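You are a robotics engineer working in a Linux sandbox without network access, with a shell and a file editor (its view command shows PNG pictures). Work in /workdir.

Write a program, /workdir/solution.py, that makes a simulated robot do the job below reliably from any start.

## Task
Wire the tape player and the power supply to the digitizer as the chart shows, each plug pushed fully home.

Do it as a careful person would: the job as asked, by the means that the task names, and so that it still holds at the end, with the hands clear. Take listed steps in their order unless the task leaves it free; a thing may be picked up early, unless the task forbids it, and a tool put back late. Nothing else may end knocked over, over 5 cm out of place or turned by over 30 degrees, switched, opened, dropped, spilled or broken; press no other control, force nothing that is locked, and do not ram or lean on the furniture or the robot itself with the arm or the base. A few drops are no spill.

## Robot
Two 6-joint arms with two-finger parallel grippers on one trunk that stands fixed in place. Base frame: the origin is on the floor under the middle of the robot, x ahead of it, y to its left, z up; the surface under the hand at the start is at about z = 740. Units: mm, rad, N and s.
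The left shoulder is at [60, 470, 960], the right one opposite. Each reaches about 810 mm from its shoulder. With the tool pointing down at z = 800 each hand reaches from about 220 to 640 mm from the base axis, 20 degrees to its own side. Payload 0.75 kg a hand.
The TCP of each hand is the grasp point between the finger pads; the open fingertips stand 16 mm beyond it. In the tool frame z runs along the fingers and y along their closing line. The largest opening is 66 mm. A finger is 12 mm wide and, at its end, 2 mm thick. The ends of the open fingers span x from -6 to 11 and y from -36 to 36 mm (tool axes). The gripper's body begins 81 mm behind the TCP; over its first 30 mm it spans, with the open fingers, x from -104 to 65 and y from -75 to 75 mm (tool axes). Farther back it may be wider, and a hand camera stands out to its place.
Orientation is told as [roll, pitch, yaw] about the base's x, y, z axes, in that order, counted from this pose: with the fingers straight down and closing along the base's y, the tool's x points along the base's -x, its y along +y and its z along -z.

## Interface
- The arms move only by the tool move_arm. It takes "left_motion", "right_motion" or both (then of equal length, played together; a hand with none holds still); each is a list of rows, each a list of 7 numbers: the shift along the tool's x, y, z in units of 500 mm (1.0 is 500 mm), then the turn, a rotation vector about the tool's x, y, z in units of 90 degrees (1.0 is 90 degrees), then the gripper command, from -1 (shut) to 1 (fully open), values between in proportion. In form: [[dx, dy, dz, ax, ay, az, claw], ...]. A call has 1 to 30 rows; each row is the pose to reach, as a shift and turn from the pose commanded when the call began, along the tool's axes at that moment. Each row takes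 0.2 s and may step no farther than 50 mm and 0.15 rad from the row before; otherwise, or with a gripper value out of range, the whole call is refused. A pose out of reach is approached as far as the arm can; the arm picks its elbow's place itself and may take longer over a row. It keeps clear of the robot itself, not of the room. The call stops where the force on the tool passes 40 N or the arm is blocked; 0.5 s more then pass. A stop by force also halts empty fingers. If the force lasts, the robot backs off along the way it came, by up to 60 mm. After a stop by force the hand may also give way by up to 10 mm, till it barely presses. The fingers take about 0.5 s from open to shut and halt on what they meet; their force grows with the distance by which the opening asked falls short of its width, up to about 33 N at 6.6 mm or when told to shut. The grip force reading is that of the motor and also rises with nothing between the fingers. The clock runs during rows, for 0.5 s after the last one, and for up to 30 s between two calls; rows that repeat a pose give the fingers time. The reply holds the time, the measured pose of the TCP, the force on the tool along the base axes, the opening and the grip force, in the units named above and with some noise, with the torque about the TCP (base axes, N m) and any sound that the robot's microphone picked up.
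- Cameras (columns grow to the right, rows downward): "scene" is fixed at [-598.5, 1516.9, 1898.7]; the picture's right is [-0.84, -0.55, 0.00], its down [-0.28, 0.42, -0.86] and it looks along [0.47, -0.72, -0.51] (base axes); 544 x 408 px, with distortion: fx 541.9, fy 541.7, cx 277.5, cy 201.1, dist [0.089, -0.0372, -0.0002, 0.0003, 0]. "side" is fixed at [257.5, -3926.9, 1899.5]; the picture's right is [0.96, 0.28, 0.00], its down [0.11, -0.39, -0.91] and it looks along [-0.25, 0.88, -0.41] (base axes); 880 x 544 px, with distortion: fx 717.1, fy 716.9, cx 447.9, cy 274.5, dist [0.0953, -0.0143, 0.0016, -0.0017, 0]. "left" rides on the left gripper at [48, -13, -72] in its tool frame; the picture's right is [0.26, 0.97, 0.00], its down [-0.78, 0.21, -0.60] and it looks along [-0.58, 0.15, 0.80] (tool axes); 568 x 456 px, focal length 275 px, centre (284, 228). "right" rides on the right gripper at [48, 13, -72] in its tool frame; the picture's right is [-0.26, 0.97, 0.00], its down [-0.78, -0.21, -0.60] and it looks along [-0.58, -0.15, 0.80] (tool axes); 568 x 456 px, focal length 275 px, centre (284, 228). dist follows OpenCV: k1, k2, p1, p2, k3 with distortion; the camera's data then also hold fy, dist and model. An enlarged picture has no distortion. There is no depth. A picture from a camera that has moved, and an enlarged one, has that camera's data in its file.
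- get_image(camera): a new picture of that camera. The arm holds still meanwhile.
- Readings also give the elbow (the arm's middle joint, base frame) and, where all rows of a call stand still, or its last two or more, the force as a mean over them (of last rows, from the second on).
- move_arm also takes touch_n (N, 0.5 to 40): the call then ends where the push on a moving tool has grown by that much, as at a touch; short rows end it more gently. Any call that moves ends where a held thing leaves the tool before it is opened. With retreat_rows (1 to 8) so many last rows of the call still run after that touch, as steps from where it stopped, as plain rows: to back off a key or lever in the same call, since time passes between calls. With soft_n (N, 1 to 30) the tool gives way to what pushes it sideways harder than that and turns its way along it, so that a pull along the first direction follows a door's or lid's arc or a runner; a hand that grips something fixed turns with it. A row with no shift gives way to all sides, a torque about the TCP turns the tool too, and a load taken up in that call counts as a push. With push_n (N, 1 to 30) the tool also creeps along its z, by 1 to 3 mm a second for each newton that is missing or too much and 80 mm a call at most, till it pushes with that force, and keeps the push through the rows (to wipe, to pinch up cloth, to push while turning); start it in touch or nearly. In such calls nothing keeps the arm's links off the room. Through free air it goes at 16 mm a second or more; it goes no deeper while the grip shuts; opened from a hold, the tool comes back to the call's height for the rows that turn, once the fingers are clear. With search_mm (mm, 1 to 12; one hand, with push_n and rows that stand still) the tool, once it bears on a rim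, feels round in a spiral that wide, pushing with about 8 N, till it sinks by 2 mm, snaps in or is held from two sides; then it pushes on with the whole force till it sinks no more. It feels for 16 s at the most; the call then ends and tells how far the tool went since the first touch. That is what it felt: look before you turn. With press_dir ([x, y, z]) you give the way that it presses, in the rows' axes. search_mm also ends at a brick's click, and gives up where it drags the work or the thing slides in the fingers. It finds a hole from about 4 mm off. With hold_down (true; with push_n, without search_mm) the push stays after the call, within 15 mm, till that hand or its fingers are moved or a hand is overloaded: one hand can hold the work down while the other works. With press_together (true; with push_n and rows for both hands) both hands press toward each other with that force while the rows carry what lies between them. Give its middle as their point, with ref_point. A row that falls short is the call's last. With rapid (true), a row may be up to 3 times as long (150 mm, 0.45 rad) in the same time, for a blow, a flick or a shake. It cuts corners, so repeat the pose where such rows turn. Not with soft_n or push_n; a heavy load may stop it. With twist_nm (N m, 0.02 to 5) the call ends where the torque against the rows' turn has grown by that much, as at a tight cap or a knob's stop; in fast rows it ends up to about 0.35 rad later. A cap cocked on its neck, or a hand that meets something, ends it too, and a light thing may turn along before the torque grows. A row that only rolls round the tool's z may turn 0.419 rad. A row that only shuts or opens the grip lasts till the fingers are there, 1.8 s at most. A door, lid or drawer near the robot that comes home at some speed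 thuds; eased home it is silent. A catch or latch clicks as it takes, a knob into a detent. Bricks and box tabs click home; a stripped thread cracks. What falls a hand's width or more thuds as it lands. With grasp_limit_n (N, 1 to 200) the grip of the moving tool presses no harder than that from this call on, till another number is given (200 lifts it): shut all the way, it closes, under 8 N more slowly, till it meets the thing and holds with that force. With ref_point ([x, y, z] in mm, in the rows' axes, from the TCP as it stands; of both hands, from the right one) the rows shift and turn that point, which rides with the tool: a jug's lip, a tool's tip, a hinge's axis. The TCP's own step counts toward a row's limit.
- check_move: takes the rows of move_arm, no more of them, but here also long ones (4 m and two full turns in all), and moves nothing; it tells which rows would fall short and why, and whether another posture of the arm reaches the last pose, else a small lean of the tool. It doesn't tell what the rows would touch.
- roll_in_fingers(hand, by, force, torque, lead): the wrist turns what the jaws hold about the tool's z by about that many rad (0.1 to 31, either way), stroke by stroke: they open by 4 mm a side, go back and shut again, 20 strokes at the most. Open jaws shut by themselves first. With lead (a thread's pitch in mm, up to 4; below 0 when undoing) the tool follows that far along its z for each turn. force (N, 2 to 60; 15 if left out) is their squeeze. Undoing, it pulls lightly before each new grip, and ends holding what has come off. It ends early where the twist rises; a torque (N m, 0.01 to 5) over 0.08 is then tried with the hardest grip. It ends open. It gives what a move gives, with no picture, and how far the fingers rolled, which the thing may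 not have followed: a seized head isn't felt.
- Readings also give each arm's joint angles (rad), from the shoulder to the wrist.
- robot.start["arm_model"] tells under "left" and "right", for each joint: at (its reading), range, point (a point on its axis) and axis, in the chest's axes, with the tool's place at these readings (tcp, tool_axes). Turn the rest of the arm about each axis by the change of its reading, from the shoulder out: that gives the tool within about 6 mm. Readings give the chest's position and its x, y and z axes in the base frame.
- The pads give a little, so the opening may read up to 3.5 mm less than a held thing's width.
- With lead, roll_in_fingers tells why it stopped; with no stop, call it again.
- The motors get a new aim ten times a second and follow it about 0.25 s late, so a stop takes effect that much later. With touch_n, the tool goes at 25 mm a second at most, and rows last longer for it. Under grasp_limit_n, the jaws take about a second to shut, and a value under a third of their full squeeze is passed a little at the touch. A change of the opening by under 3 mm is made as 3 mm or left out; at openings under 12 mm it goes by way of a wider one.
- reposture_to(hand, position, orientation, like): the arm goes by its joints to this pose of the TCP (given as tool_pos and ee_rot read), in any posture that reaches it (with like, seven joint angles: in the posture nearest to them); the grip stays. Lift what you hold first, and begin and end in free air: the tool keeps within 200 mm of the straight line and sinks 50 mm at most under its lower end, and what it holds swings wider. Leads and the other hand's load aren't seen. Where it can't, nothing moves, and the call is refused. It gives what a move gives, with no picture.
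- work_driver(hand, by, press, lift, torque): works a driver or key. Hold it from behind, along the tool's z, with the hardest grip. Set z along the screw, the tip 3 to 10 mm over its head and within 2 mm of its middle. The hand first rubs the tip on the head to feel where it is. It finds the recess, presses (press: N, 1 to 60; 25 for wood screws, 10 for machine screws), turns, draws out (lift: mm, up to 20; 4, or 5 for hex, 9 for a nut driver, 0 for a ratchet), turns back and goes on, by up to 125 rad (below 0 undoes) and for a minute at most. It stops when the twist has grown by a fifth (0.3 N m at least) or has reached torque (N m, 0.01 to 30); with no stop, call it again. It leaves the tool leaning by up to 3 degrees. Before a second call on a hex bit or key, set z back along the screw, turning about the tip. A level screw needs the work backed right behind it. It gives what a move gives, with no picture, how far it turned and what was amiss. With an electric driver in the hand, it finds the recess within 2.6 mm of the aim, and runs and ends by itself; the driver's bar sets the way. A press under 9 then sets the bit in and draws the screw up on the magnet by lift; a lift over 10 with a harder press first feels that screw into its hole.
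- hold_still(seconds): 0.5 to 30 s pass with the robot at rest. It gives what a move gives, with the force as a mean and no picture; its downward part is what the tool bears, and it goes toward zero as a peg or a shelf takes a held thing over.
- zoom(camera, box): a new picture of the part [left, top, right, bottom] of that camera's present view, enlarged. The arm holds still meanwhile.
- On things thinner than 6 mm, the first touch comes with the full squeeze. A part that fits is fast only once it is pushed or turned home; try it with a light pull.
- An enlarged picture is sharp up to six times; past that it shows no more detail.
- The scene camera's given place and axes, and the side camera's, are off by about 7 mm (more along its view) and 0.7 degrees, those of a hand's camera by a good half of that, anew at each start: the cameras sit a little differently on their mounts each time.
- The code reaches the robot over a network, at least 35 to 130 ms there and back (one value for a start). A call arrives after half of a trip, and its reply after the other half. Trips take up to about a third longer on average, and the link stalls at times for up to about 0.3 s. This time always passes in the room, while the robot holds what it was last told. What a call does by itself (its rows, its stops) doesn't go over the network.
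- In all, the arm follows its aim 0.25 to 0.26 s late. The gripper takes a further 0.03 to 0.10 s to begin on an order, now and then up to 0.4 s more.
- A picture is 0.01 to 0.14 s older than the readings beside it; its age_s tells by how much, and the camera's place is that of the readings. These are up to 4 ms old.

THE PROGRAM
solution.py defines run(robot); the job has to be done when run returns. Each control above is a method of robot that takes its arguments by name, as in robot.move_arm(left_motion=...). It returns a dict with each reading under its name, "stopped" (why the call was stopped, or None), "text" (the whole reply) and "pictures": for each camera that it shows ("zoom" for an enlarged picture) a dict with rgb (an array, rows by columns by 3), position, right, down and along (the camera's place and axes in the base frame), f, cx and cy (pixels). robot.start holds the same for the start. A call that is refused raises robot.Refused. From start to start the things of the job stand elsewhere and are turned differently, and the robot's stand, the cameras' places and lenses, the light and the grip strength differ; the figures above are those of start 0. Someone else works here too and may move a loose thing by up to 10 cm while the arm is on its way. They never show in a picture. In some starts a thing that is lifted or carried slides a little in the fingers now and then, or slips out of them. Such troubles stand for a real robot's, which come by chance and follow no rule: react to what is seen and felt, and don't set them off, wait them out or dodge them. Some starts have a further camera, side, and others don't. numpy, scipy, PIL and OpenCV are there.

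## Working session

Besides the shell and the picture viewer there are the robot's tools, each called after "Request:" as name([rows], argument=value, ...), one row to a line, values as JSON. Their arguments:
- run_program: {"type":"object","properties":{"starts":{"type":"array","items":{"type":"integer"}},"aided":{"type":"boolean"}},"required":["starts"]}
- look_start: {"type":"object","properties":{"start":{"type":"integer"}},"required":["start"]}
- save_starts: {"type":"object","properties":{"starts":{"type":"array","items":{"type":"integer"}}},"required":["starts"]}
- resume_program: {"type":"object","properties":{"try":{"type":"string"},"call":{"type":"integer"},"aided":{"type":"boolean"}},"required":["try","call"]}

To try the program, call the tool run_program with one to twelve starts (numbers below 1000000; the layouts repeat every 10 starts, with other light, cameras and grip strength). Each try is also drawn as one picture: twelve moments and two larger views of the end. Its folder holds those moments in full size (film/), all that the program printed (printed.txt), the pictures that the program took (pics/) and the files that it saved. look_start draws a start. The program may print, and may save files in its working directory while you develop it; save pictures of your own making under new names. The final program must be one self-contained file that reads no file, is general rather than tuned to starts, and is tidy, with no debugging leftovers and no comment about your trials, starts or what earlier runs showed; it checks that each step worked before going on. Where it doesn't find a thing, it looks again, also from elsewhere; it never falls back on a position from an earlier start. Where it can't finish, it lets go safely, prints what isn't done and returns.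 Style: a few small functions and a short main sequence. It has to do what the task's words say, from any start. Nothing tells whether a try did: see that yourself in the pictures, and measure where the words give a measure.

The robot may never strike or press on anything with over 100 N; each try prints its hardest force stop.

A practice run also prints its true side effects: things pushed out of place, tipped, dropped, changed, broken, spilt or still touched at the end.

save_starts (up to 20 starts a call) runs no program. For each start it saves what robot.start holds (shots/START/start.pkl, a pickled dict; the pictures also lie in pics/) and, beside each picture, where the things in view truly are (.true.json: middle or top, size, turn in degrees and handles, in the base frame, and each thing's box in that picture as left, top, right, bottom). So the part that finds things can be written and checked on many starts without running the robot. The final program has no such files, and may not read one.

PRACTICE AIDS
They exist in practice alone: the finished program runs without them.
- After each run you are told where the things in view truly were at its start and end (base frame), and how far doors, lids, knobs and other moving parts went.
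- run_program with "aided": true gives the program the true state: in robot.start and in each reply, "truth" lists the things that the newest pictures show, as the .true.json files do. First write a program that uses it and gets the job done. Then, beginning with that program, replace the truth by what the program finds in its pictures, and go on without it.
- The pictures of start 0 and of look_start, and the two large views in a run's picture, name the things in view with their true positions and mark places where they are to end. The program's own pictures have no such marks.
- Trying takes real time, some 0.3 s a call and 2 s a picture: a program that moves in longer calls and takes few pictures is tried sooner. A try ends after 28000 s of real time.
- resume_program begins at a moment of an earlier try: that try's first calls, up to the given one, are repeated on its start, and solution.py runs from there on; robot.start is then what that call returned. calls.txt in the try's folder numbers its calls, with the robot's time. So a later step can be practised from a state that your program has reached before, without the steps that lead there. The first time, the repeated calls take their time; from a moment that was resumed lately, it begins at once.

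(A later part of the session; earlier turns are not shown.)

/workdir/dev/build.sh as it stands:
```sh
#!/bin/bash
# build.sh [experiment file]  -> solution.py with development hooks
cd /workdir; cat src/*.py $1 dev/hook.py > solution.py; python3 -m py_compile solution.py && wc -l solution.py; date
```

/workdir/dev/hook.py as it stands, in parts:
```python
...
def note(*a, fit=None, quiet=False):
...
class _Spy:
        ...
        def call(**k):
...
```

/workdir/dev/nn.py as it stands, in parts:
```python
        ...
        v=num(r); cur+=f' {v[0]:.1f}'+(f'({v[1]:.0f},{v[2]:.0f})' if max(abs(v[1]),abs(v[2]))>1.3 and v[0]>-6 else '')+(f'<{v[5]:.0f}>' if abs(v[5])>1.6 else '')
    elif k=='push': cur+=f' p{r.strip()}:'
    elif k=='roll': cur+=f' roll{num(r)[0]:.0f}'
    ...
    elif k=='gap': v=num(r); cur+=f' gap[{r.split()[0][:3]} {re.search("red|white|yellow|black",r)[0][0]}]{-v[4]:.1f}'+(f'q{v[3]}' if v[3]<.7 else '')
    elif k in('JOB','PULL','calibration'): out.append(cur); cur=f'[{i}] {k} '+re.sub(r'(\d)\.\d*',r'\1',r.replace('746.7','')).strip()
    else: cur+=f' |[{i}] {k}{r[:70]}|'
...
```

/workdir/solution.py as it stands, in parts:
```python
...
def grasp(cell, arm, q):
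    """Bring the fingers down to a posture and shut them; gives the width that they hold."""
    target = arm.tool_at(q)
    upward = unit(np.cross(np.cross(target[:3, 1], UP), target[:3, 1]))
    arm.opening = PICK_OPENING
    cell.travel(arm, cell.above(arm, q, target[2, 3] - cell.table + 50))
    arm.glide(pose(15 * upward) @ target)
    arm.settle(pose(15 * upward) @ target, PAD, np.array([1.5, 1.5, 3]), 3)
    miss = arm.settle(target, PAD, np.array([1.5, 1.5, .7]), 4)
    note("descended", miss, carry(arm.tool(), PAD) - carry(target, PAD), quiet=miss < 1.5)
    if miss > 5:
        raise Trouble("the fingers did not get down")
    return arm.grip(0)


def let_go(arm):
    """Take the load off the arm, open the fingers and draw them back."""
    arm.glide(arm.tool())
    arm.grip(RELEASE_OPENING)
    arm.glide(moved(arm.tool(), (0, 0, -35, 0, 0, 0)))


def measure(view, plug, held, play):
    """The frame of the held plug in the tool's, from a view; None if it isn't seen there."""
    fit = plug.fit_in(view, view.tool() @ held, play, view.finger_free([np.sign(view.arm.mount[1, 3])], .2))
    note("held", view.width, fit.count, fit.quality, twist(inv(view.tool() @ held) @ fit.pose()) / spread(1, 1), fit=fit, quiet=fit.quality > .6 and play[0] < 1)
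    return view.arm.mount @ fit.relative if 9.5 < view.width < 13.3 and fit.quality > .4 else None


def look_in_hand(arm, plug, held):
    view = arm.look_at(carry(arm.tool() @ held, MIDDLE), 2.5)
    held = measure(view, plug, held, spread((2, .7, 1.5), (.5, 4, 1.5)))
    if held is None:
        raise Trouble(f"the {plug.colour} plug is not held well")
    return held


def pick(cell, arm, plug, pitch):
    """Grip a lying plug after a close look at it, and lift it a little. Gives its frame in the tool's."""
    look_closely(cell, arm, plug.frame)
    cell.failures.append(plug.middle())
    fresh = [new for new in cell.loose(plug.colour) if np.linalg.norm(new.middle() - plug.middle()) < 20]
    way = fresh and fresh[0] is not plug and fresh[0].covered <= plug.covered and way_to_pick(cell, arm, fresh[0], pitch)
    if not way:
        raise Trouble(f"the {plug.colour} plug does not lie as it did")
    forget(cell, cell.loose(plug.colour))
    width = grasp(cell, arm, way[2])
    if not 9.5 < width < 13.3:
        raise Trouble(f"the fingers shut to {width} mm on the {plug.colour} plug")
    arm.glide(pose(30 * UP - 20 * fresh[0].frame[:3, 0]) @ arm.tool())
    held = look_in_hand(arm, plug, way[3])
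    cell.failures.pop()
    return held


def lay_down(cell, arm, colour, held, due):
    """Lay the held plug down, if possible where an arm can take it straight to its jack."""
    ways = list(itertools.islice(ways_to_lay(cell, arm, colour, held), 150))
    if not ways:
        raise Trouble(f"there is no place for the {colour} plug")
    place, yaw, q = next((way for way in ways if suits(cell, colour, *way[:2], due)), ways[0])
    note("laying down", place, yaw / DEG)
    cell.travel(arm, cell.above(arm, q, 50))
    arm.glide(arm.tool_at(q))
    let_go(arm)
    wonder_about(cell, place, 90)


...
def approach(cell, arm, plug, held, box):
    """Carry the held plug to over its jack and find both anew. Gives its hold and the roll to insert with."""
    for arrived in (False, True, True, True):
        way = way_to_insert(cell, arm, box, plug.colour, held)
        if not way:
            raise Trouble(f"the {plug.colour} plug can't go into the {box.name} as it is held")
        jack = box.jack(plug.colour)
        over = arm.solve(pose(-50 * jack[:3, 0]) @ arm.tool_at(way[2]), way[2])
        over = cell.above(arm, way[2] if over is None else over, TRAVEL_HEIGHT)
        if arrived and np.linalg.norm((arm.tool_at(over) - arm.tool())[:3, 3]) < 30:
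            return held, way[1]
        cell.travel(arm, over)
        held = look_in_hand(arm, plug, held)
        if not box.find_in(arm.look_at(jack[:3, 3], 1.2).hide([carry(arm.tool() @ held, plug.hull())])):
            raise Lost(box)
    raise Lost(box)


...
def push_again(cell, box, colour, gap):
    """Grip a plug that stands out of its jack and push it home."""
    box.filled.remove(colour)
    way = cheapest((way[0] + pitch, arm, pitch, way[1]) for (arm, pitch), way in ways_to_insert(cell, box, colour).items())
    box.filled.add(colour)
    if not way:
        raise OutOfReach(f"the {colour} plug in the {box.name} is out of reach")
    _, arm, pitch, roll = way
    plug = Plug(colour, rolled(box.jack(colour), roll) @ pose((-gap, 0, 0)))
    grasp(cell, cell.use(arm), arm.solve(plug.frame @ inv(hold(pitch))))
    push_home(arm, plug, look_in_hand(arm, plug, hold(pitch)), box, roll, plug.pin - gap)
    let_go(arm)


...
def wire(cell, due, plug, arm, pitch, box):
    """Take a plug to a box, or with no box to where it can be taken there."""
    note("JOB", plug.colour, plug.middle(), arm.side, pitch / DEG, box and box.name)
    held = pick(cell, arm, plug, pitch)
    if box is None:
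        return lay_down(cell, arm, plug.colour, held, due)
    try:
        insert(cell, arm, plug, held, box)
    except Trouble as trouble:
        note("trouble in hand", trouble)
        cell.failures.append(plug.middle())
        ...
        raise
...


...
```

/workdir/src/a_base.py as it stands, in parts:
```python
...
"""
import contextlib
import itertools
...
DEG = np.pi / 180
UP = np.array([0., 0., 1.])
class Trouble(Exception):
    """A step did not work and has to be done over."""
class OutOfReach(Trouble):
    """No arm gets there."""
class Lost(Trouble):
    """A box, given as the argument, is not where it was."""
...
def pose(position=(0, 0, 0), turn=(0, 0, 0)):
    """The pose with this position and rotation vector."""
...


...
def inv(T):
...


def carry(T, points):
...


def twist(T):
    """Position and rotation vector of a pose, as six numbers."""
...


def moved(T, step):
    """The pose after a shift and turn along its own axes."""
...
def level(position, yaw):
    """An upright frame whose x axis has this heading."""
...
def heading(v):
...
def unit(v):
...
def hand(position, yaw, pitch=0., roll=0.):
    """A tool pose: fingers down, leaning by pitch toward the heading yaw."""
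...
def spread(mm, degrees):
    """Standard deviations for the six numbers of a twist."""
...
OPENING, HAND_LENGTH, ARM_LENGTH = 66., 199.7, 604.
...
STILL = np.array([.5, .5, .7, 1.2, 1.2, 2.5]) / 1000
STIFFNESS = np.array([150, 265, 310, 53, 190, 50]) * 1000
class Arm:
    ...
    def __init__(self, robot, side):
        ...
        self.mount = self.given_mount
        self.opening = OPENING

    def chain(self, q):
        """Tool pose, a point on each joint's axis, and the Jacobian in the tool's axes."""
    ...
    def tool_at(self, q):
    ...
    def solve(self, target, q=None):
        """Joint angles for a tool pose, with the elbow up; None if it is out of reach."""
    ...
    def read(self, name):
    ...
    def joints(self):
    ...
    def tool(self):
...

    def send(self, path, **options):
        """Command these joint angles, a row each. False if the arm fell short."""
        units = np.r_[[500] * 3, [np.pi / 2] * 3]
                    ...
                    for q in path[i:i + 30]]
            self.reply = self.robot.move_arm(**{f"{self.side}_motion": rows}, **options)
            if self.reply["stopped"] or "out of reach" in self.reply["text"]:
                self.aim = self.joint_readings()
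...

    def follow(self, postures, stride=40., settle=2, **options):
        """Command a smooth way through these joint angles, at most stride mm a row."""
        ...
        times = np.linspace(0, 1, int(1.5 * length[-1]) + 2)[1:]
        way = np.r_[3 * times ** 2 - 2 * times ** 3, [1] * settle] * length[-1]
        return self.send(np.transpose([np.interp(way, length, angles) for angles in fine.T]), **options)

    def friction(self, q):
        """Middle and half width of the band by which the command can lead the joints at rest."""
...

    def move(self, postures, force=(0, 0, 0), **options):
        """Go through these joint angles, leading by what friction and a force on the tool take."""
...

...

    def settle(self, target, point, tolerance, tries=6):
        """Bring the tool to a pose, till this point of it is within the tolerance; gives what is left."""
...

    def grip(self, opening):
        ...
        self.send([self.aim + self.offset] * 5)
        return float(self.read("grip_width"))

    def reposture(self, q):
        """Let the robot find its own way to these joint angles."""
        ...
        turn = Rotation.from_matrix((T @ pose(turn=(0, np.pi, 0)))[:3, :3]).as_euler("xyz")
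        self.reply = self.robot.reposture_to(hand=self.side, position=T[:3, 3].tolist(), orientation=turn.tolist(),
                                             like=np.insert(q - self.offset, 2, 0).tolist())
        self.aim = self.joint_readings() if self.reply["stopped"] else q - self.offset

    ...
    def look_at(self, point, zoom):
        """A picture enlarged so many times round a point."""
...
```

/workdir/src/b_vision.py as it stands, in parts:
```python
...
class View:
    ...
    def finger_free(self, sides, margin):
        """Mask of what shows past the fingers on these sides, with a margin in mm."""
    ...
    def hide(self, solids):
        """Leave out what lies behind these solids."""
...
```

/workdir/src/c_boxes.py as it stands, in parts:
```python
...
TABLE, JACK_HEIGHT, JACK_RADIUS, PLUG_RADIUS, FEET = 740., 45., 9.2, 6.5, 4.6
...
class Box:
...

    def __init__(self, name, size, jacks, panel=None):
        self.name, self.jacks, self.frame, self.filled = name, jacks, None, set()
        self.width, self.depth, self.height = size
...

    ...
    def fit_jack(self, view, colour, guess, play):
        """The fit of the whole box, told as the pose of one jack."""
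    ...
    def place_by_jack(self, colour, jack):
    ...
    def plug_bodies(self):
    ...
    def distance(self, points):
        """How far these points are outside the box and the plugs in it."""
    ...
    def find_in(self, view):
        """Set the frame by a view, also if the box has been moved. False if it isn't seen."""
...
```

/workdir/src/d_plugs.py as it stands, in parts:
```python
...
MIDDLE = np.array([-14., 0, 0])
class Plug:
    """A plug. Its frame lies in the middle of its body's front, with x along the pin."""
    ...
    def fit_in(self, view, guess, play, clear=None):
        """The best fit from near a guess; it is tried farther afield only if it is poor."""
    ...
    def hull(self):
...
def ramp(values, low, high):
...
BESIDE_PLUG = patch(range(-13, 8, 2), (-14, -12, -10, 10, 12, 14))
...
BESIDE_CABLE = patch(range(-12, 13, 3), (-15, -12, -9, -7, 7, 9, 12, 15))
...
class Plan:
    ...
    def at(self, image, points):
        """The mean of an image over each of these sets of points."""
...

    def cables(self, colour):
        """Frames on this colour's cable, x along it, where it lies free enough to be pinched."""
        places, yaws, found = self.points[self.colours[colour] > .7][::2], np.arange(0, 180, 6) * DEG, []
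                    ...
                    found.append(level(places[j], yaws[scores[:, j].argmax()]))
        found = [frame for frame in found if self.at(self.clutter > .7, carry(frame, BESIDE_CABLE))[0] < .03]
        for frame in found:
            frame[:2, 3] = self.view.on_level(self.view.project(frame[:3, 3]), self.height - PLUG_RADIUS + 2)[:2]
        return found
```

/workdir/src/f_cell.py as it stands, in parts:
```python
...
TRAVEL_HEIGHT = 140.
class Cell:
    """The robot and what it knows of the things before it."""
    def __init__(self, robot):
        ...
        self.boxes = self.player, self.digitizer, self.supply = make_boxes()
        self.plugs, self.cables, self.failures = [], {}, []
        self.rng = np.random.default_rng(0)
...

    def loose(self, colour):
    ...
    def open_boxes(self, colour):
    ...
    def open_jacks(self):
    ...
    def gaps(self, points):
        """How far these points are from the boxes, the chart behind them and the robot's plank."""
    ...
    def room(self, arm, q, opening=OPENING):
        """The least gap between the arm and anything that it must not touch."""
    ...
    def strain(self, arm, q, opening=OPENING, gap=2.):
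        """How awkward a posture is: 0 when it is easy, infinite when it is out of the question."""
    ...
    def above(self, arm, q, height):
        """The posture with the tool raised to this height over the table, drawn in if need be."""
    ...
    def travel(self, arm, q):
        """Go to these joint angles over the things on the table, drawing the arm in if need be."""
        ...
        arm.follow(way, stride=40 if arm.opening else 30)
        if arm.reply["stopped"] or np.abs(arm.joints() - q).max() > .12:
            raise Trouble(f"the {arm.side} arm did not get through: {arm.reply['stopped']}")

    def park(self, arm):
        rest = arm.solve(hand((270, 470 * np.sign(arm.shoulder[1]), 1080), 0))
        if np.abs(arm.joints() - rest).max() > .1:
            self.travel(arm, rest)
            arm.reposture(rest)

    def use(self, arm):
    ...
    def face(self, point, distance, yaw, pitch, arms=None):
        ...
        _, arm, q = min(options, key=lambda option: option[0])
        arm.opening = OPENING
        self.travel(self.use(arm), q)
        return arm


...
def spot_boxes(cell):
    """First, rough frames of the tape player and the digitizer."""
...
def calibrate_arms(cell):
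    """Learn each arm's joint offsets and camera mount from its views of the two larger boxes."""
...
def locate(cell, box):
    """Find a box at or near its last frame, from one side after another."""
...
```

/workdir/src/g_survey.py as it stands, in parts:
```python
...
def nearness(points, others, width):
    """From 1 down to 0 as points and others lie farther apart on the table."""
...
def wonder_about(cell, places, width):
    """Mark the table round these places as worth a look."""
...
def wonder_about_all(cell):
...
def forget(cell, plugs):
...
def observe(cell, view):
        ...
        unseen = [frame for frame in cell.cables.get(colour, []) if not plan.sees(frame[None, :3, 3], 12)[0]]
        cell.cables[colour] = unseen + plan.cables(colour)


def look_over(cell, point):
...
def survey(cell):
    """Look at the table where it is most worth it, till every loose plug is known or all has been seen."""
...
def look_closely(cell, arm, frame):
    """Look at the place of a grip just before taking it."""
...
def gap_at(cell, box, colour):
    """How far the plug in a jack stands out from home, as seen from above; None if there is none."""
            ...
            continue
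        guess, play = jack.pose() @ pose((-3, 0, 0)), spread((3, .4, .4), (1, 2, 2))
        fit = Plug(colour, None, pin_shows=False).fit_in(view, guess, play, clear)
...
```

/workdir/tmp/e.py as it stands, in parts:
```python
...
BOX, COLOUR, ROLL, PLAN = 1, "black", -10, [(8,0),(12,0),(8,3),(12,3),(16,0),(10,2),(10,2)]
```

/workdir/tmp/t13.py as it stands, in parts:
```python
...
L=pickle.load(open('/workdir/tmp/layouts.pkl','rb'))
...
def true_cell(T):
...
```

```bash
cd /workdir && cp -r src tmp/src_014 && python3 - <<'EOF'
import re
def sub(path, old, new, count=1):
    s=open(path).read(); assert s.count(old)>=1, (path, old); open(path,'w').write(s.replace(old,new,count))
A='src/a_base.py'
sub(A,'''        self.opening = OPENING

    def chain''','''        self.opening, self.heard = OPENING, ""

    def chain''')
sub(A,'''    def send(self, path, **options):
        """Command these joint angles, a row each. False if the arm fell short."""''','''    def call(self, control, **arguments):
        """Use one of the robot's controls, and keep its reply and what was heard."""
        try:
            self.reply = control(**arguments)
        except self.robot.Refused as refusal:
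            raise Trouble(refusal) from None
        self.heard += self.reply.get("heard", "")

    def send(self, path):
        """Command these joint angles, a row each. False if the arm fell short."""''')
sub(A,'''            self.reply = self.robot.move_arm(**{f"{self.side}_motion": rows}, **options)
''','''            self.call(self.robot.move_arm, **{f"{self.side}_motion": rows})
''')
sub(A,"def follow(self, postures, stride=40., settle=2, **options):","def follow(self, postures, stride=40.):")
sub(A,"[1] * settle]","1, 1]")
sub(A,"for angles in fine.T]), **options)","for angles in fine.T]))")
s=open(A).read()
a=s.index("    def move(self, postures"); b=s.index("    def settle(")
s=s[:a]+'''    def move(self, postures, stride):
        """Go through these joint angles, leading by what friction takes."""
        before, path = self.joints(), []
        for a, b in zip([before, *postures], postures):
            way = np.where(np.abs(b - a) > STILL, np.sign(b - a), 0)
            middle, band = self.friction(b)
            path += [a + middle + way * band, b + middle + way * band]
        if not self.follow(path, stride):
            return False
        self.sag = np.clip(self.sag + .4 * np.abs(way) * np.clip(b - self.joints(), -.008, .008), -.015, .015)
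        return True

    def posture(self, target, near):
        q = self.solve(target, near)
        if q is None:
            raise OutOfReach(f"the {self.side} arm can't reach")
        return q

    def glide(self, target, stride=15.):
        """Move the tool to a pose along a straight line."""
        start, postures = self.tool(), [self.joints()]
        step = twist(inv(start) @ target)
        for part in np.linspace(0, 1, int(np.linalg.norm(step[:3]) / 25) + 2)[1:]:
            postures.append(self.posture(moved(start, step * part), postures[-1]))
        return self.move(postures[1:], stride)

    def press(self, target, way, force):
        """Command a pose and a force on top of it, leading by the friction of a move along that way."""
        q = self.posture(target, self.joints())
        T, _, J = self.chain(q)
        rates = np.linalg.solve(J, np.r_[way @ T[:3, :3], 0, 0, 0])
        middle, band = self.friction(q)
        goal = q + middle + np.clip(rates / .0005, -1, 1) * band + force @ T[:3, :3] @ J[:3] / STIFFNESS
        return self.send([*np.linspace(self.aim + self.offset, goal, 4)[1:], goal, goal])

'''+s[b:]
open(A,'w').write(s)
sub(A,'''        self.reply = self.robot.reposture_to(hand=self.side, position=T[:3, 3].tolist(), orientation=turn.tolist(),
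                                             like=np.insert(q - self.offset, 2, 0).tolist())''','''        self.call(self.robot.reposture_to, hand=self.side, position=T[:3, 3].tolist(), orientation=turn.tolist(),
                  like=np.insert(q - self.offset, 2, 0).tolist())''')

F='src/f_cell.py'
sub(F,'''        if arm.reply["stopped"] or np.abs(arm.joints() - q).max() > .12:''','''        if not arm.reply["stopped"] and np.abs(arm.joints() - q).max() > .06:
            note("RESYNC", (arm.joints() - q) * 1000)
            arm.reposture(q)
        if arm.reply["stopped"] or np.abs(arm.joints() - q).max() > .12:''')
sub(F,"self.plugs, self.cables, self.failures = [], {}, []","self.plugs, self.cables, self.tried_grips, self.tried_pulls = [], {}, [], []")

C='src/c_boxes.py'
sub(C,"def __init__(self, name, size, jacks, panel=None):\n        self.name, self.jacks, self.frame, self.filled = name, jacks, None, set()","def __init__(self, name, size, jacks, panel=None):\n        self.name, self.jacks, self.frame, self.filled, self.shoved = name, jacks, None, set(), 0.")

D='src/d_plugs.py'
sub(D,'''    def cables(self, colour):
        """Frames on this colour's cable, x along it, where it lies free enough to be pinched."""''','''    def is_free(self, frame, beside):
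        return self.at(self.clutter > .7, carry(frame, beside))[0] < .03

    def cables(self, colour, plugs):
        """Frames on this colour's cable and on its plugs, x along them, where they lie free enough to be pinched."""''')
sub(D,"found = [frame for frame in found if self.at(self.clutter > .7, carry(frame, BESIDE_CABLE))[0] < .03]","found = [frame for frame in found if self.is_free(frame, BESIDE_CABLE)]")
sub(D,'''self.height - PLUG_RADIUS + 2)[:2]
        return found''','''self.height - PLUG_RADIUS + 2)[:2]
        on_plugs = [plug.frame @ pose((x, 0, 0)) for plug in plugs for x in (-7, -16, -25, -34)]
        return found + [frame for frame in on_plugs if self.is_free(frame, BESIDE_PLUG + (2.5, 0, 0))]''')
G='src/g_survey.py'
sub(G,"unseen + plan.cables(colour)","unseen + plan.cables(colour, found)")
s=open(G).read(); a=s.index("        guess, play = jack.pose() @ pose((-3")
s=s[:a]+'''        guesses = [jack.pose(), jack.pose() @ pose((-5, 0, 0), (0, -4 * DEG, 0))]
        fits = [Plug(colour, None, pin_shows=False).fit_in(view, guess, spread((2, .4, .4), (1, 2, 2)), clear) for guess in guesses]
        fit = max(fits, key=lambda fit: fit.quality)
        note("gap", box.name, colour, jack.count, jack.quality, fit.count, fit.quality, twist(inv(jack.pose()) @ fit.pose()) / spread(1, 1), fit=fit)
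        if fit.quality > .5:
            return -(inv(jack.pose()) @ fit.pose())[0, 3]
    return None
'''
open(G,'w').write(s)
EOF
cat > src/h_plan.py <<'EOF'


# ---------------------------------------------------------------- choosing the grips

PITCHES = np.array([24, 33, 42, 16, 50]) * DEG
PICK_ROLLS = np.array([0, 10, -10, 20, -20]) * DEG
PICK_SKEWS = np.array([0, 20, -20, 35, -35]) * DEG
PINCH_SKEWS = np.array([0, 25, -25, 45, -45]) * DEG
JACK_ROLLS = np.array([0] + [sign * roll for roll in (10, 20, 30, 38, 44, 49, 54) for sign in (1, -1)]) * DEG
PICK_OPENING, RELEASE_OPENING = 24., 20.
GRIPPED = np.array([-17., 0, 0])
EASY, PULL, HAND_OVER = 8., 10., 12.
SHORTEST_CABLE, LONGEST_TRAIL = 300., 220.

Way = collections.namedtuple("Way", "cost q opening held roll")


def rolled(frame, roll):
    return frame @ pose(turn=(roll, 0, 0))


def hold(pitch, roll=0., spare=1.):
    """A plug's frame in the tool's, when gripped with the fingertips that much over the table."""
    z = 16 * np.cos(pitch) + 8.3 * np.sin(pitch) + (8.5 * np.sin(abs(roll)) + spare - PLUG_RADIUS) / np.cos(roll)
    return inv(hand(GRIPPED + (3.2 / np.cos(pitch) - z * np.tan(pitch), 0, z), 0, pitch))


def cheapest(options):
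    """The option whose first item is least, or None if that is infinite."""
    best = min(options, key=lambda option: option[0], default=(np.inf,))
    return best if best[0] < np.inf else None


def best_way(cell, arm, options):
    """The best of these options, each a cost of its own, the plug's frame, its roll, its hold and the opening."""
    ways = []
    for cost, frame, roll, held, opening in options:
        if all(way.cost > cost for way in ways):
            q = arm.solve(rolled(frame, roll) @ inv(held))
            ways.append(Way(cost + cell.strain(arm, q, opening), q, opening, held, roll))
    return cheapest(ways)


def way_to_grip(cell, arm, place, pitch, spare, rolls, skews):
    """The best way to grip what lies along the x axis of a frame, at its origin. A skew grip turns it."""
    return best_way(cell, arm, [(6 * (abs(roll) + abs(skew)), place @ pose(turn=UP * skew) @ pose(-GRIPPED), roll,
                                 hold(pitch, roll, spare), PICK_OPENING + 22 * abs(np.tan(skew)))
                                for skew in skews for roll in rolls])


def way_to_pick(cell, arm, plug, pitch, skews=PICK_SKEWS):
    """The best way to grip a lying plug; the fingertips stay over the cables beside it."""
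    spare, rolls = (4., [0]) if plug.crowded else (1., PICK_ROLLS)
    return way_to_grip(cell, arm, plug.frame @ pose(GRIPPED), pitch, spare, rolls, skews)


def way_to_insert(cell, arm, box, colour, held):
    """The best way to bring a held plug home in a jack."""
    return best_way(cell, arm, [(2 * abs(roll), box.jack(colour), roll, held, RELEASE_OPENING) for roll in JACK_ROLLS])


def ways_to_insert(cell, box, colour):
    ways = {(arm, pitch): way_to_insert(cell, arm, box, colour, hold(pitch)) for arm in cell.arms for pitch in PITCHES}
    return {grip: way for grip, way in ways.items() if way}


def jacks_due(cell):
    """The ways into each open jack, but for those whose plug would stand in the way of another."""
    ways = {jack: ways_to_insert(cell, *jack) for jack in cell.open_jacks()}

    def hinders(box, colour):
        others = [ways[box, other] for other in box.jacks if other != colour and ways.get((box, other))]
        box.filled.add(colour)
        rooms = [max(cell.room(arm, way.q, way.opening) for (arm, _), way in other.items()) for other in others]
        box.filled.remove(colour)
        return min(rooms, default=np.inf) < 2
    return {jack: way for jack, way in ways.items() if not hinders(*jack)} or ways


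def swing(arm, a, b):
    """How far the hand turns about the vertical between two postures."""
    return abs((b - a)[[0, 5]] @ arm.axes[[0, 5], 2])


def crosses(cell, plug, box):
    """Whether the lead would cross itself with this plug in this box."""
    jacks = [other.jack(plug.colour)[:3, 3] for other in (box, *cell.open_boxes(plug.colour))]
    return any((plug.middle() - end.middle()) @ (jacks[0] - jack) < 0 for end in cell.loose(plug.colour) for jack in jacks)


def jobs(cell, plug, due, skews=PICK_SKEWS):
    """Each way to grip a plug: cost, arm, pitch, and the box that it can then go to, if any."""
    boxes = [box for box in cell.open_boxes(plug.colour) if (box, plug.colour) in due]
    for arm, pitch in itertools.product(cell.arms, PITCHES):
        pick = way_to_pick(cell, arm, plug, pitch, skews)
        if not pick:
            continue
        cost = .6 * pick.cost + 3 * abs(pitch - PITCHES[0]) + 2 * plug.crowded
        yield cost + HAND_OVER, arm, pitch, None
        for box in boxes:
            way = due[box, plug.colour].get((arm, pitch))
            if way and swing(arm, pick.q, way.q) < 220 * DEG:
                extra = way.cost - min(other.cost for other in due[box, plug.colour].values())
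                yield cost + extra + swing(arm, pick.q, way.q) / 2 + 8 * crosses(cell, plug, box), arm, pitch, box


def suits(cell, colour, place, yaw, due):
    """Whether a plug that lay like this could go straight to its jack."""
    plug = Plug(colour, level(place, yaw) @ pose(-MIDDLE))
    return any(cost < EASY for cost, *_ in jobs(cell, plug, due, [0]))


def awkwardness(cell, colour, points):
    """How badly these places suit a loose plug: it should lie free, well on the table and near its jack."""
    fronts = [carry(box.jack(colour), np.array([-150, 0, 0])) for box in cell.open_boxes(colour)]
    out = np.min([box.distance(points) for box in cell.boxes], axis=0)
    return (3 * nearness(points, cell.places, 30) @ cell.clutter - 3 * nearness(points, fronts, 250).max(axis=1)
            + 5 * (1 - ramp(cell.gaps(points + 40 * UP), 30, 100)) + 20 * ramp(out, 170, 220))


def on_leash(cell, colour, points, start, spare):
    """Which points a part of a lead, with that much cable beyond it, can go to with no pull on a seated plug."""
    free = np.ones(len(points), bool)
    for box in (box for box in cell.boxes if colour in box.filled):
        spans = np.linalg.norm(np.vstack([points, start]) - carry(box.jack(colour), np.array([-60, 0, -30])), axis=1)
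        free = spans[:-1] < max(spans[-1] - 10, SHORTEST_CABLE - 60 - spare)
    return free


def open_points(cell):
    points = cell.places * (1, 1, 0) + (cell.table + PLUG_RADIUS) * UP
    return points[(cell.gaps(points + 40 * UP) > 50) & (np.min([box.distance(points) for box in cell.boxes], axis=0) < 230)]


def ways_to_lay(cell, arm, colour, held):
    """Place, heading and posture of ways to lay the held plug down, the best first."""
    now, points = arm.tool() @ held, open_points(cell)
    points = points[on_leash(cell, colour, points, now[:3, 3], 0)]
    costs = awkwardness(cell, colour, points) + np.linalg.norm(points - now[:3, 3], axis=1) / 400
    for place, turn in itertools.product(points[np.argsort(costs)[:240:3]], (0, 45, -45, 90, -90)):
        yaw = heading(now[:3, 0]) + turn * DEG
        q = arm.solve(level(place + 2 * UP, yaw) @ pose(-MIDDLE) @ inv(held))
        if cell.strain(arm, q, PICK_OPENING) < 2 and swing(arm, q, arm.joints()) < 180 * DEG:
            yield place, yaw, q


def shifts_to_pull(cell, end, start):
    """Cost and shift of the best pulls from a point of a lead that draw its end into the open."""
    trail, goals = np.linalg.norm(start - end.middle()), open_points(cell)
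    spans = np.linalg.norm(goals - end.middle(), axis=1)
    goals = goals[on_leash(cell, end.colour, goals, start, trail) & (spans > trail + 50) & (spans < trail + 170)]
    ways = unit(goals - end.middle())
    costs = awkwardness(cell, end.colour, goals - trail * ways) + np.linalg.norm(goals - start, axis=1) / 100
    costs += 3 * np.maximum(ways @ end.frame[:3, 0] + .3, 0)
    return [(costs[k], goals[k] - start) for k in np.argsort(costs)[:30:3]]


def ways_to_pull(cell, end, frames):
    """Cost, arm, grip, shift and frame of pulls on those of these parts of a lead that lie nearest to its end."""
    for frame in sorted(frames, key=lambda frame: np.linalg.norm(frame[:3, 3] - end.middle())):
        start = frame[:3, 3]
        if np.linalg.norm(start - end.middle()) > LONGEST_TRAIL:
            return
        extra = np.linalg.norm(start - end.middle()) / 40 + 4 * nearness(start, cell.tried_pulls, 15).sum()
        for arm in cell.arms:
            grips = [way_to_grip(cell, arm, frame @ pose(turn=UP * turn), pitch, -.5, [0], PINCH_SKEWS)
                     for turn in (0, np.pi) for pitch in np.array([10, 25, 40]) * DEG]
            grip = cheapest(filter(None, grips))
            for cost, shift in shifts_to_pull(cell, end, start) if grip else ():
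                way = [arm.solve(pose(shift * part + 15 * UP) @ arm.tool_at(grip.q), grip.q) for part in (.3, .6, 1)]
                if all(cell.strain(arm, q, PICK_OPENING) < 6 for q in way):
                    yield cost + extra + grip.cost / 2, arm, grip, shift, frame
                    break
EOF
cat > src/i_act.py <<'EOF'


# ---------------------------------------------------------------- handling the plugs

PAD = np.array([3.5, 0, 10])


def grasp(cell, arm, q, opening):
    """Bring the fingers down to a posture and shut them; gives the width that they hold."""
    target = arm.tool_at(q)
    upward = unit(np.cross(np.cross(target[:3, 1], UP), target[:3, 1]))
    arm.opening = opening
    cell.travel(cell.use(arm), cell.above(arm, q, target[2, 3] - cell.table + 50))
    arm.glide(pose(15 * upward) @ target)
    arm.settle(pose(15 * upward) @ target, PAD, np.array([1.5, 1.5, 3]), 3)
    miss = arm.settle(target, PAD, np.array([1.5, 1.5, .7]), 4)
    note("descended", miss, carry(arm.tool(), PAD) - carry(target, PAD), quiet=miss < 1.5)
    if miss > 5:
        raise Trouble("the fingers did not get down")
    return arm.grip(0)


def let_go(arm):
    """Take the load off the arm, open the fingers and draw them back."""
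    arm.glide(arm.tool())
    arm.grip(max(arm.opening, RELEASE_OPENING))
    arm.glide(moved(arm.tool(), (0, 0, -35, 0, 0, 0)))


def measure(view, plug, held, play):
    """The frame of the held plug in the tool's, from a view; None if it isn't seen there."""
    fit = plug.fit_in(view, view.tool() @ held, play, view.finger_free([np.sign(view.arm.mount[1, 3])], .2))
    note("held", view.width, fit.count, fit.quality, twist(inv(view.tool() @ held) @ fit.pose()) / spread(1, 1), fit=fit, quiet=fit.quality > .6)
    return view.arm.mount @ fit.relative if 9.5 < view.width < 13.3 and fit.quality > .4 else None


def look_in_hand(arm, plug, held):
    view = arm.look_at(carry(arm.tool() @ held, MIDDLE), 2.5)
    held = measure(view, plug, held, spread((2, .7, 1.5), (.5, 4, 1.5)))
    if held is None:
        raise Trouble(f"the {plug.colour} plug is not held well")
    return held


def pick(cell, arm, plug, pitch):
    """Grip a lying plug after a close look at it, and lift it a little. Gives its frame in the tool's."""
    cell.tried_grips.append(plug.middle())
    look_closely(cell, arm, plug.frame)
    fresh = [new for new in cell.loose(plug.colour) if np.linalg.norm(new.middle() - plug.middle()) < 20]
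    way = fresh and fresh[0] is not plug and fresh[0].covered <= plug.covered and way_to_pick(cell, arm, fresh[0], pitch)
    if not way:
        raise Trouble(f"the {plug.colour} plug does not lie as it did")
    forget(cell, cell.loose(plug.colour))
    note("pick", way.opening, way.roll / DEG, quiet=way.opening < 25 and not way.roll)
    width = grasp(cell, arm, way.q, way.opening)
    if not 9.5 < width < 13.3:
        raise Trouble(f"the fingers shut to {width} mm on the {plug.colour} plug")
    arm.glide(pose(30 * UP - 20 * (arm.tool() @ way.held)[:3, 0]) @ arm.tool())
    return look_in_hand(arm, plug, way.held)


def lay_down(cell, arm, colour, held, due):
    """Lay the held plug down, if possible where an arm can take it straight to its jack."""
    ways = list(itertools.islice(ways_to_lay(cell, arm, colour, held), 150))
    if not ways:
        raise Trouble(f"there is no place for the {colour} plug")
    place, yaw, q = next((way for way in ways if suits(cell, colour, *way[:2], due)), ways[0])
    note("laying down", place, yaw / DEG)
    cell.travel(arm, cell.above(arm, q, 50))
    arm.glide(arm.tool_at(q))
    let_go(arm)
    wonder_about(cell, place, 90)


def best_pull(cell, end, frames):
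    pull = cheapest(itertools.islice(ways_to_pull(cell, end, frames), 10))
    if not pull:
        raise Trouble(f"the {end.colour} lead can't be drawn clear")
    return pull[1:]


def pull_clear(cell, end):
    """Draw a lead's end, which can't be gripped well where it is, into the open."""
    cell.tried_pulls.append(end.middle())
    look_over(cell, end.middle())
    arm, _, _, frame = best_pull(cell, end, cell.cables[end.colour])
    look_closely(cell, arm, frame @ pose(-MIDDLE))
    fresh = [other for other in cell.cables[end.colour] if np.linalg.norm((other - frame)[:3, 3]) < 40]
    arm, grip, shift, frame = best_pull(cell, end, fresh)
    note("PULL", end.colour, end.middle(), arm.side, frame[:3, 3], grip.opening, shift)
    cell.tried_pulls.append(frame[:3, 3])
    width = grasp(cell, arm, grip.q, grip.opening)
    note("pinch", width)
    if width < 1:
        raise Trouble(f"the fingers missed the {end.colour} lead")
    forget(cell, cell.loose(end.colour))
    wonder_about(cell, np.linspace(end.middle(), frame[:3, 3] + shift, 5), 70)
    for step in (15 * UP, shift, -10 * UP):
        arm.glide(pose(step) @ arm.tool())
    note("pulled", arm.read("grip_width"))
    let_go(arm)


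# ---------------------------------------------------------------- plugging in

AIMS = [(0, 0), (0, 1.2), (0, -1.2), (1.2, 0), (-1.2, 0)]
ENTERED, CATCH, HOME_GAP = 2., 5., 2.
MOST_PUSH, MOST_SHOVE = 24., 42.


class Insertion:
    """A held plug on its way into a jack. Its depth is that of the pin's tip behind the box's front."""

    def __init__(self, arm, plug, held, box, roll):
        self.arm, self.plug, self.held, self.box, self.roll = arm, plug, held, box, roll
        self.jack, self.point = box.jack(plug.colour), np.array([plug.pin, 0, 0])

    def tip(self):
        """The depth, and how far the tip is to the left of the hole and over it."""
        return carry(inv(self.jack) @ self.arm.tool() @ self.held, self.point)

    def tool_for(self, depth, aim=(0, 0)):
        return rolled(self.jack @ pose((depth - self.plug.pin, *aim)), self.roll) @ inv(self.held)

    def look(self, inside=False):
        """Find the plug and the jack anew in one close view; False if either is unclear.

        With the pin inside, the box is also sought where the plug may have pushed it to.
        """
        arm, plug = self.arm, self.plug
        view = arm.look_at((arm.tool() @ self.held)[:3, 3], 1.9)
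        held = measure(view, plug, self.held, spread((.7, .3, .5), (.2, 1, .5)))
        if held is None:
            return False
        view.hide([carry(view.tool() @ held, plug.hull())] + self.box.plug_bodies())
        pushed = [level(carry(view.tool() @ held, np.array([gap, 0, 0])), heading(self.jack[:3, 0])) for gap in (3.5, 0)]
        fits = [self.box.fit_jack(view, plug.colour, guess, spread((2, 1.5, .7), (.2, .2, 1.2)))
                for guess in [self.jack] + pushed * inside]
        fit = max(fits, key=lambda fit: fit.count * fit.quality)
        note("tip", carry(inv(fit.pose()) @ view.tool() @ held, self.point), fit.count, fit.quality, (twist(inv(self.jack) @ fit.pose()) / spread(1, 1))[[0, 1, 2, 5]], fit=fit)
        if fit.quality < .5:
            return False
        self.box.shoved += inside * (inv(self.jack) @ fit.pose())[0, 3]
        self.held, self.jack = held, fit.pose()
        self.box.place_by_jack(plug.colour, self.jack)
        return True

    def press(self, depth, push, down=0., aim=(0, 0)):
        axes = self.jack[:3, :3]
        return self.arm.press(self.tool_for(depth, aim), axes @ (1, 0, -down / 30), axes @ (push, 0, -down))

    def line_up(self, aim):
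        """Bring the tip to just before the hole."""
        for _ in range(6):
            if self.look():
                depth, *offset = self.tip()
                if -5.5 < depth < -1.3 and np.linalg.norm(np.subtract(offset, aim)) < 1.2:
                    return True
                self.arm.settle(self.tool_for(-3.3, aim), carry(self.held, self.point), .7, 5)
        return False

    def enter(self):
        """Set the pin into the hole; where it meets the rim, try a little beside."""
        for aim in AIMS:
            if not self.line_up(aim):
                return False
            self.press(5, 2, aim=aim)
            if self.look() and self.tip()[0] > ENTERED and np.linalg.norm(self.tip()[1:]) < 2:
                return True
            self.arm.glide(self.tool_for(-6, aim), stride=4)
        return False

    def go_home(self):
        """Push in short steps, harder where the plug stalls, till it is heard to snap home.

        Leaning on the plug meanwhile holds a light box on the table; if that slides, it leans more.
        """
        pin, push, down, heard = self.plug.pin, 4., 7. * (self.box.width < 300), len(self.arm.heard)
        while push < MOST_PUSH and down < 12 and self.box.shoved < MOST_SHOVE:
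            before = self.tip()[0]
            if before < pin - CATCH - .3:
                moved_on = self.press(min(before + 3.5, pin - CATCH + .5), push)
            else:
                push = max(push, 8)
                moved_on = self.press(before + 1, push, down * min(1, push / 12))
            depth, *offset = self.tip()
            note("push", push, down, depth, offset)
            if "snap" in self.arm.heard[heard:]:
                return True
            if not moved_on or np.linalg.norm(offset) > 4:
                break
            if depth > pin - 1:
                if not self.look(inside=True) or self.tip()[0] > pin - 1:
                    break
                down += 2
            elif depth < before + 2:
                push += 2
        return self.look(inside=True) and self.tip()[0] > pin - 1 and np.linalg.norm(self.tip()[1:]) < 2


def approach(cell, arm, plug, held, box):
    """Carry the held plug to over its jack and find both anew. Gives the way to insert it."""
    last = None
    for _ in range(5):
        way, jack = way_to_insert(cell, arm, box, plug.colour, held), box.jack(plug.colour)
        if not way:
            raise Trouble(f"the {plug.colour} plug can't go into the {box.name} as it is held")
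        if last is not None and np.linalg.norm((jack - last)[:3, 3]) < 15:
            return way
        last, over = jack, arm.solve(pose(-50 * jack[:3, 0]) @ arm.tool_at(way.q), way.q)
        cell.travel(arm, cell.above(arm, way.q if over is None else over, TRAVEL_HEIGHT))
        held = look_in_hand(arm, plug, held)
        if not box.find_in(arm.look_at(jack[:3, 3], 1.2).hide([carry(arm.tool() @ held, plug.hull())])):
            break
    raise Lost(box)


def insert(cell, arm, plug, held, box):
    """Push the held plug home in its jack and let go of it. If it won't go, it is drawn out again."""
    way = approach(cell, arm, plug, held, box)
    note("roll", way.roll / DEG)
    insertion, back = Insertion(arm, plug, way.held, box, way.roll), -box.frame[:3, 0]
    arm.glide(pose(25 * UP + 12 * back) @ insertion.tool_for(-12), stride=25)
    arm.glide(insertion.tool_for(-12))
    if not (insertion.enter() and insertion.go_home()):
        arm.glide(pose((insertion.tip()[0] + 15) * back) @ arm.tool(), stride=5)
        raise Trouble(f"the {plug.colour} plug did not go into the {box.name}")
    box.filled.add(plug.colour)
    let_go(arm)


def wire(cell, due, plug, arm, pitch, box):
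    """Take a plug to a box, or with no box to where it can be taken there."""
    note("JOB", plug.colour, plug.middle(), arm.side, pitch / DEG, box and box.name)
    held = pick(cell, arm, plug, pitch)
    if box is None:
        return lay_down(cell, arm, plug.colour, held, due)
    try:
        insert(cell, arm, plug, held, box)
    except Trouble as trouble:
        note("trouble in hand", trouble)
        wonder_about(cell, arm.tool()[:3, 3], 150)
        if not arm.opening and arm.read("grip_width") > 1:
            lay_down(cell, arm, plug.colour, hold(pitch, spare=3), due)
        raise


def push_again(cell, box, colour, gap):
    """Grip a plug that stands out of its jack and push it home."""
    box.filled.remove(colour)
    ways = ways_to_insert(cell, box, colour)
    box.filled.add(colour)
    if not ways:
        raise OutOfReach(f"the {colour} plug in the {box.name} is out of reach")
    (arm, _), way = min(ways.items(), key=lambda item: item[1].cost + item[0][1])
    plug = Plug(colour, rolled(box.jack(colour), way.roll) @ pose((-gap, 0, 0)))
    grasp(cell, arm, arm.posture(plug.frame @ inv(way.held), way.q), PICK_OPENING)
    insertion = Insertion(arm, plug, look_in_hand(arm, plug, way.held), box, way.roll)
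    if insertion.look():
        insertion.go_home()
    let_go(arm)


def is_home(cell, box, colour):
    """Look at a seated plug; one that stands out is pushed again, one that has popped out is sought anew."""
    gap = gap_at(cell, box, colour)
    if gap is None and any("pop" in arm.heard for arm in cell.arms):
        box.filled.remove(colour)
        wonder_about(cell, box.jack(colour)[:3, 3], 200)
        return False
    if gap is not None and gap > HOME_GAP:
        push_again(cell, box, colour, gap)
        return False
    return True
EOF
cat > src/z_main.py <<'EOF'


# ---------------------------------------------------------------- the job

MOST_STEPS, MOST_TROUBLES = 45, 16


def seek_end(cell, colour):
    """Look everywhere for a missing plug; if it stays hidden, draw it out by its cable."""
    wonder_about_all(cell)
    survey(cell)
    known = [plug.middle() for plug in cell.loose(colour)]
    known += [box.jack(colour)[:3, 3] for box in cell.boxes if colour in box.filled]
    points = np.array([frame[:3, 3] for frame in cell.cables[colour]]).reshape(-1, 3)
    if len(known) < 2 and len(points):
        start = known[0] if known else points.mean(axis=0)
        spans = np.linalg.norm(points - start, axis=1)
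        likely = (nearness(points, points, 30).sum(axis=1) > 2.2) & (spans < SHORTEST_CABLE + 120)
        last = points[np.argmax(spans * likely - 150 * nearness(points, cell.tried_pulls, 60).sum(axis=1))]
        pull_clear(cell, Plug(colour, level(last, heading(last - start)) @ pose((64, 0, 0))))


def next_step(cell):
    """Do the easiest thing that gets a loose plug nearer to home."""
    survey(cell)
    due, steps = jacks_due(cell), []
    fronts = [carry(box.jack(colour), np.array([-80, 0, 0])) for box, colour in cell.open_jacks()]
    for colour in sorted({colour for _, colour in due}):
        options = {plug: list(jobs(cell, plug, due)) for plug in cell.loose(colour)}
        for plug, own in options.items():
            grips, pulls = (nearness(plug.middle(), tried, 15).sum() for tried in (cell.tried_grips, cell.tried_pulls))
            extra = 5 * grips + 12 * plug.covered + 8 * (not all(options.values()))
            extra -= 2 * nearness(plug.middle(), fronts, 110).max()
            steps += [(cost + extra, wire, (due, plug, *job)) for cost, *job in own]
            steps.append((PULL + 4 * pulls + 8 * bool(own) * (not plug.covered), pull_clear, (plug,)))
        if len(options) < len(cell.open_boxes(colour)):
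            steps.append((HAND_OVER + 8, seek_end, (colour,)))
    cost, step, arguments = cheapest(steps)
    note("STEP", step.__name__, cost)
    step(cell, *arguments)


def recover(cell, trouble):
    """Open the hands, and find a box that has gone astray."""
    for arm in cell.arms:
        if arm.opening < OPENING:
            with contextlib.suppress(Trouble):
                let_go(arm)
    if isinstance(trouble, Lost):
        with contextlib.suppress(Trouble):
            locate(cell, trouble.args[0])


def wire_all(cell):
    """Work till every plug is seen to be home."""
    troubles = 0
    for _ in range(MOST_STEPS):
        try:
            if cell.open_jacks():
                next_step(cell)
            elif all(is_home(cell, box, colour) for box in cell.boxes for colour in box.jacks):
                return
        except Trouble as trouble:
            note("TROUBLE", trouble)
            troubles += 1
            recover(cell, trouble)
            if troubles >= MOST_TROUBLES:
                break
    raise Trouble("too many steps went wrong")


def run(robot):
    cell = Cell(robot)
    try:
        for arm in cell.arms:
            cell.park(arm)
        spot_boxes(cell)
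        calibrate_arms(cell)
        cell.supply.frame = cell.digitizer.frame @ pose((0, -240, 0))
        locate(cell, cell.supply)
        wonder_about_all(cell)
        wire_all(cell)
        print("All plugs are home.")
    except Trouble as trouble:
        empty = ", ".join(f"{colour} on the {box.name}" for box, colour in cell.open_jacks())
        print(f"Not done: {trouble}. Empty jacks: {empty or 'none, but a plug may stand out'}.")
    for arm in cell.arms:
        with contextlib.suppress(Trouble):
            cell.park(arm)
EOF
sed -i 's/^import contextlib/import collections\nimport contextlib/' src/a_base.py
cat > tmp/t14.py <<'EOF'
exec(open('/workdir/tmp/t13.py').read().split("if __name__")[0])
for s,T in L.items():
    cell=true_cell(T); t0=time.time(); due=jacks_due(cell); out=''
    for p in cell.plugs:
        j=cheapest(jobs(cell,p,due))
        if j: w=way_to_pick(cell,j[1],p,j[2]); out+=f" {p.colour[0]}:{j[0]:.0f}{j[1].side[0]}{j[2]/DEG:.0f}"+(f"o{w.opening:.0f}" if w.opening>24 else '')+(f"r{w.roll/DEG:.0f}" if w.roll else '')+('>'+j[3].name[0] if j[3] else '>lay')
        else:
            o=[u for u in cell.plugs if u.colour==p.colour and u is not p][0]; d=unit(o.middle()-p.middle())
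            fr=[level(p.middle()+d*k,heading(d)) for k in range(45,300,13)]+[p.frame@pose((x,0,0)) for x in (-7,-16,-25,-34)]
            t1=time.time(); arm,grip,shift,frame=best_pull(cell,p,fr); out+=f" {p.colour[0]}:PULL {arm.side} trail {np.linalg.norm(frame[:3,3]-p.middle()):.0f} open {grip.opening:.0f} cost {grip.cost:.1f} shift {shift.round()} {time.time()-t1:.0f}s"
    print(s,out,'%.0fs'%(time.time()-t0),flush=True)
EOF
python3 tmp/t14.py
```

```text
0  y:2l24r-20>t y:1l24>d w:1l24>t w:1r24>d r:1l24>t r:1r24>d b:2r24r-10>d b:2r24r10>p 1s
1  y:4l16r-20>t y:1r24>d w:1l24>t w:1r24r10>d r:1l24>t r:1r24>d b:1r24>d b:1r24>p 1s
2  y:3l42r-10>t y:8l50o32r10>d w:2l33>t w:3l33>d r:3l42r-10>t r:2r24r-10>d b:PULL right trail 188 open 34 cost 5.7 shift [-66.   5.   0.] 1s b:6r50o32>p 2s
3  y:4l42r-20>t y:2l24>d w:2l42>t w:2l33>d r:3l42r-10>t r:3l33>d b:4l42>d b:1r24r-10>p 1s
4  y:3l42r-20>t y:3l33r10>d w:2l42>t w:3l42>d r:3l42>t r:2r24r-10>d b:7r42o39r20>d b:12r24>lay 1s
5  y:5l24o32r-20>t y:4l42r10>d w:1l24>t w:3l42>d r:2l24r-10>t r:4l42>d b:PULL right trail 97 open 24 cost 1.6 shift [-175.  -19.    0.] 0s b:12r24>lay 1s
6  y:2l24r-10>t y:1r24>d w:2l24r-10>t w:2r16>d r:1l24>t r:2r24r10>d b:7r42r-20>d b:1r24>p 1s
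7  y:2l24r-10>t y:4l24r20>d w:1l24>t w:1r24>d r:1l24>t r:1r24>d b:1r24>d b:1r24>p 1s
8  y:4r42>t y:3r24o32>d w:12l24>lay w:13r24r10>lay r:13l24r-20>lay r:2r24r-20>d b:1r24>d b:13r24r10>lay 1s
9  y:2l24r-10>t y:2l24>d w:1l24>t w:1r24>d r:1l24>t r:1r24>d b:2r24r-10>d b:2r24r10>p 1s
```

```bash
cd /workdir && python3 - <<'EOF'
def sub(path, old, new, count=1):
    s=open(path).read(); assert s.count(old)>=1, (path, old); open(path,'w').write(s.replace(old,new,count))
sub('src/f_cell.py','''        if np.abs(arm.joints() - rest).max() > .1:
''','''        arm.opening = OPENING
        if np.abs(arm.joints() - rest).max() > .1:
''')
sub('dev/nn.py',"""    elif k=='push': cur+=f' p{r.strip()}:'""","""    elif k=='push': v=num(r); cur+=f' p{v[0]:.0f}'+(f'd{v[1]:.0f}' if v[1]>7 else '')+f':{v[2]:.1f}'+(f'({v[3]:.0f},{v[4]:.0f})' if max(abs(v[3]),abs(v[4]))>2 else '')
    elif k=='heard': cur+=r.upper()""")
sub('dev/nn.py',"k in('JOB','PULL','calibration')","k in('JOB','PULL','calibration','TRIAL')")
EOF
cat > tmp/e4.py <<'EOF'

def true_tilt(arm, plug):
    tr = [t for t in arm.reply.get("truth", []) if t["name"] == plug.colour + " plug"]
    return 90 - min(tr, key=lambda t: np.linalg.norm(t["centre"] - arm.tool()[:3, 3]))["tilt"] if tr else None


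def experiment(cell, arm, held):
    box, plug, roll = cell.boxes[BOX], Plug(COLOUR, None), ROLL * DEG
    for k in range(COUNT):
        held = look_in_hand(arm, plug, held)
        box.shoved = 0
        note("TRIAL", k)
        ins = Insertion(arm, plug, held, box, roll)
        ok = ins.enter() and ins.go_home()
        ins.look(True); note("result", ok, box.shoved, true_tilt(arm, plug))
        x = ins.jack[:3, 0]
        for force in (4, 8, 11, 14, 17, 20):
            arm.press(ins.tool_for(ins.tip()[0] - .7), -x, -force * x)
            if ins.tip()[0] < plug.pin - 6: break
        arm.glide(ins.tool_for(ins.tip()[0] - 3), stride=4); arm.glide(ins.tool_for(-18), stride=4)
        held = ins.held
        box.find_in(arm.look_at(box.jack(plug.colour)[:3, 3], 1.2).hide([carry(arm.tool() @ held, plug.hull())]))
EOF
(cat tmp/e4.py; echo 'BOX, COLOUR, ROLL, COUNT = 1, "black", -10, 7') > tmp/e.py; python3 dev/resume.py 014_start1 87 tmp/e.py
```

```text
1712 solution.py
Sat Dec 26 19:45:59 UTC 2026
```

Request:
resume_program(try="014_start1", call=87, aided=true)

```text
start 1: the program ran to its end; ended at 338 s after 159 calls; force stops 0; side effects: vt black lead a is still touched; picture: runs/019_start1/film.png
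truly, at the start (base frame, mm): yellow lead middle [436.0, 22.0, 743.0]; yellow plug middle [456.0, 222.0, 746.0], turned 14.0 degrees; yellow plug middle [362.0, -175.0, 746.0], turned 163.0 degrees; white lead middle [403.0, 86.0, 743.0]; white plug middle [366.0, 324.0, 746.0], turned -174.0 degrees; white plug middle [436.0, -151.0, 746.0], turned -3.0 degrees; red lead middle [322.0, -81.0, 743.0]; red plug middle [381.0, 197.0, 747.0], turned -152.0 degrees; red plug middle [264.0, -359.0, 746.0], turned -8.0 degrees; black lead middle [352.0, -91.0, 743.0]; black plug middle [434.0, 68.0, 747.0], turned -57.0 degrees; black plug middle [331.0, -278.0, 746.0], turned 174.0 degrees; power supply middle [514.0, -343.0, 777.0], turned -118.0 degrees; digitizer middle [563.0, -119.0, 777.0], turned -94.0 degrees; tape player middle [614.0, 219.0, 785.0], turned -91.0 degrees
truly, at the end (base frame, mm): yellow lead middle [436.0, 22.0, 743.0]; yellow plug middle [458.0, 223.0, 747.0], turned -171.0 degrees; yellow plug middle [362.0, -175.0, 747.0], turned 145.0 degrees; white lead middle [403.0, 86.0, 744.0]; white plug middle [365.0, 324.0, 747.0], turned -175.0 degrees; white plug middle [436.0, -151.0, 747.0], turned -3.0 degrees; red lead middle [322.0, -81.0, 743.0]; red plug middle [381.0, 197.0, 747.0], turned 174.0 degrees; red plug middle [264.0, -359.0, 747.0], turned -8.0 degrees; black lead middle [309.0, -199.0, 756.0]; black plug middle [449.0, -194.0, 785.0], turned -94.0 degrees; digitizer middle [565.0, -120.0, 777.0], turned -93.0 degrees; power supply middle [514.0, -343.0, 777.0], turned -118.0 degrees; wiring chart middle [793.0, -204.0, 882.0], turned -89.0 degrees; tape player middle [614.0, 219.0, 785.0], turned -91.0 degrees
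```

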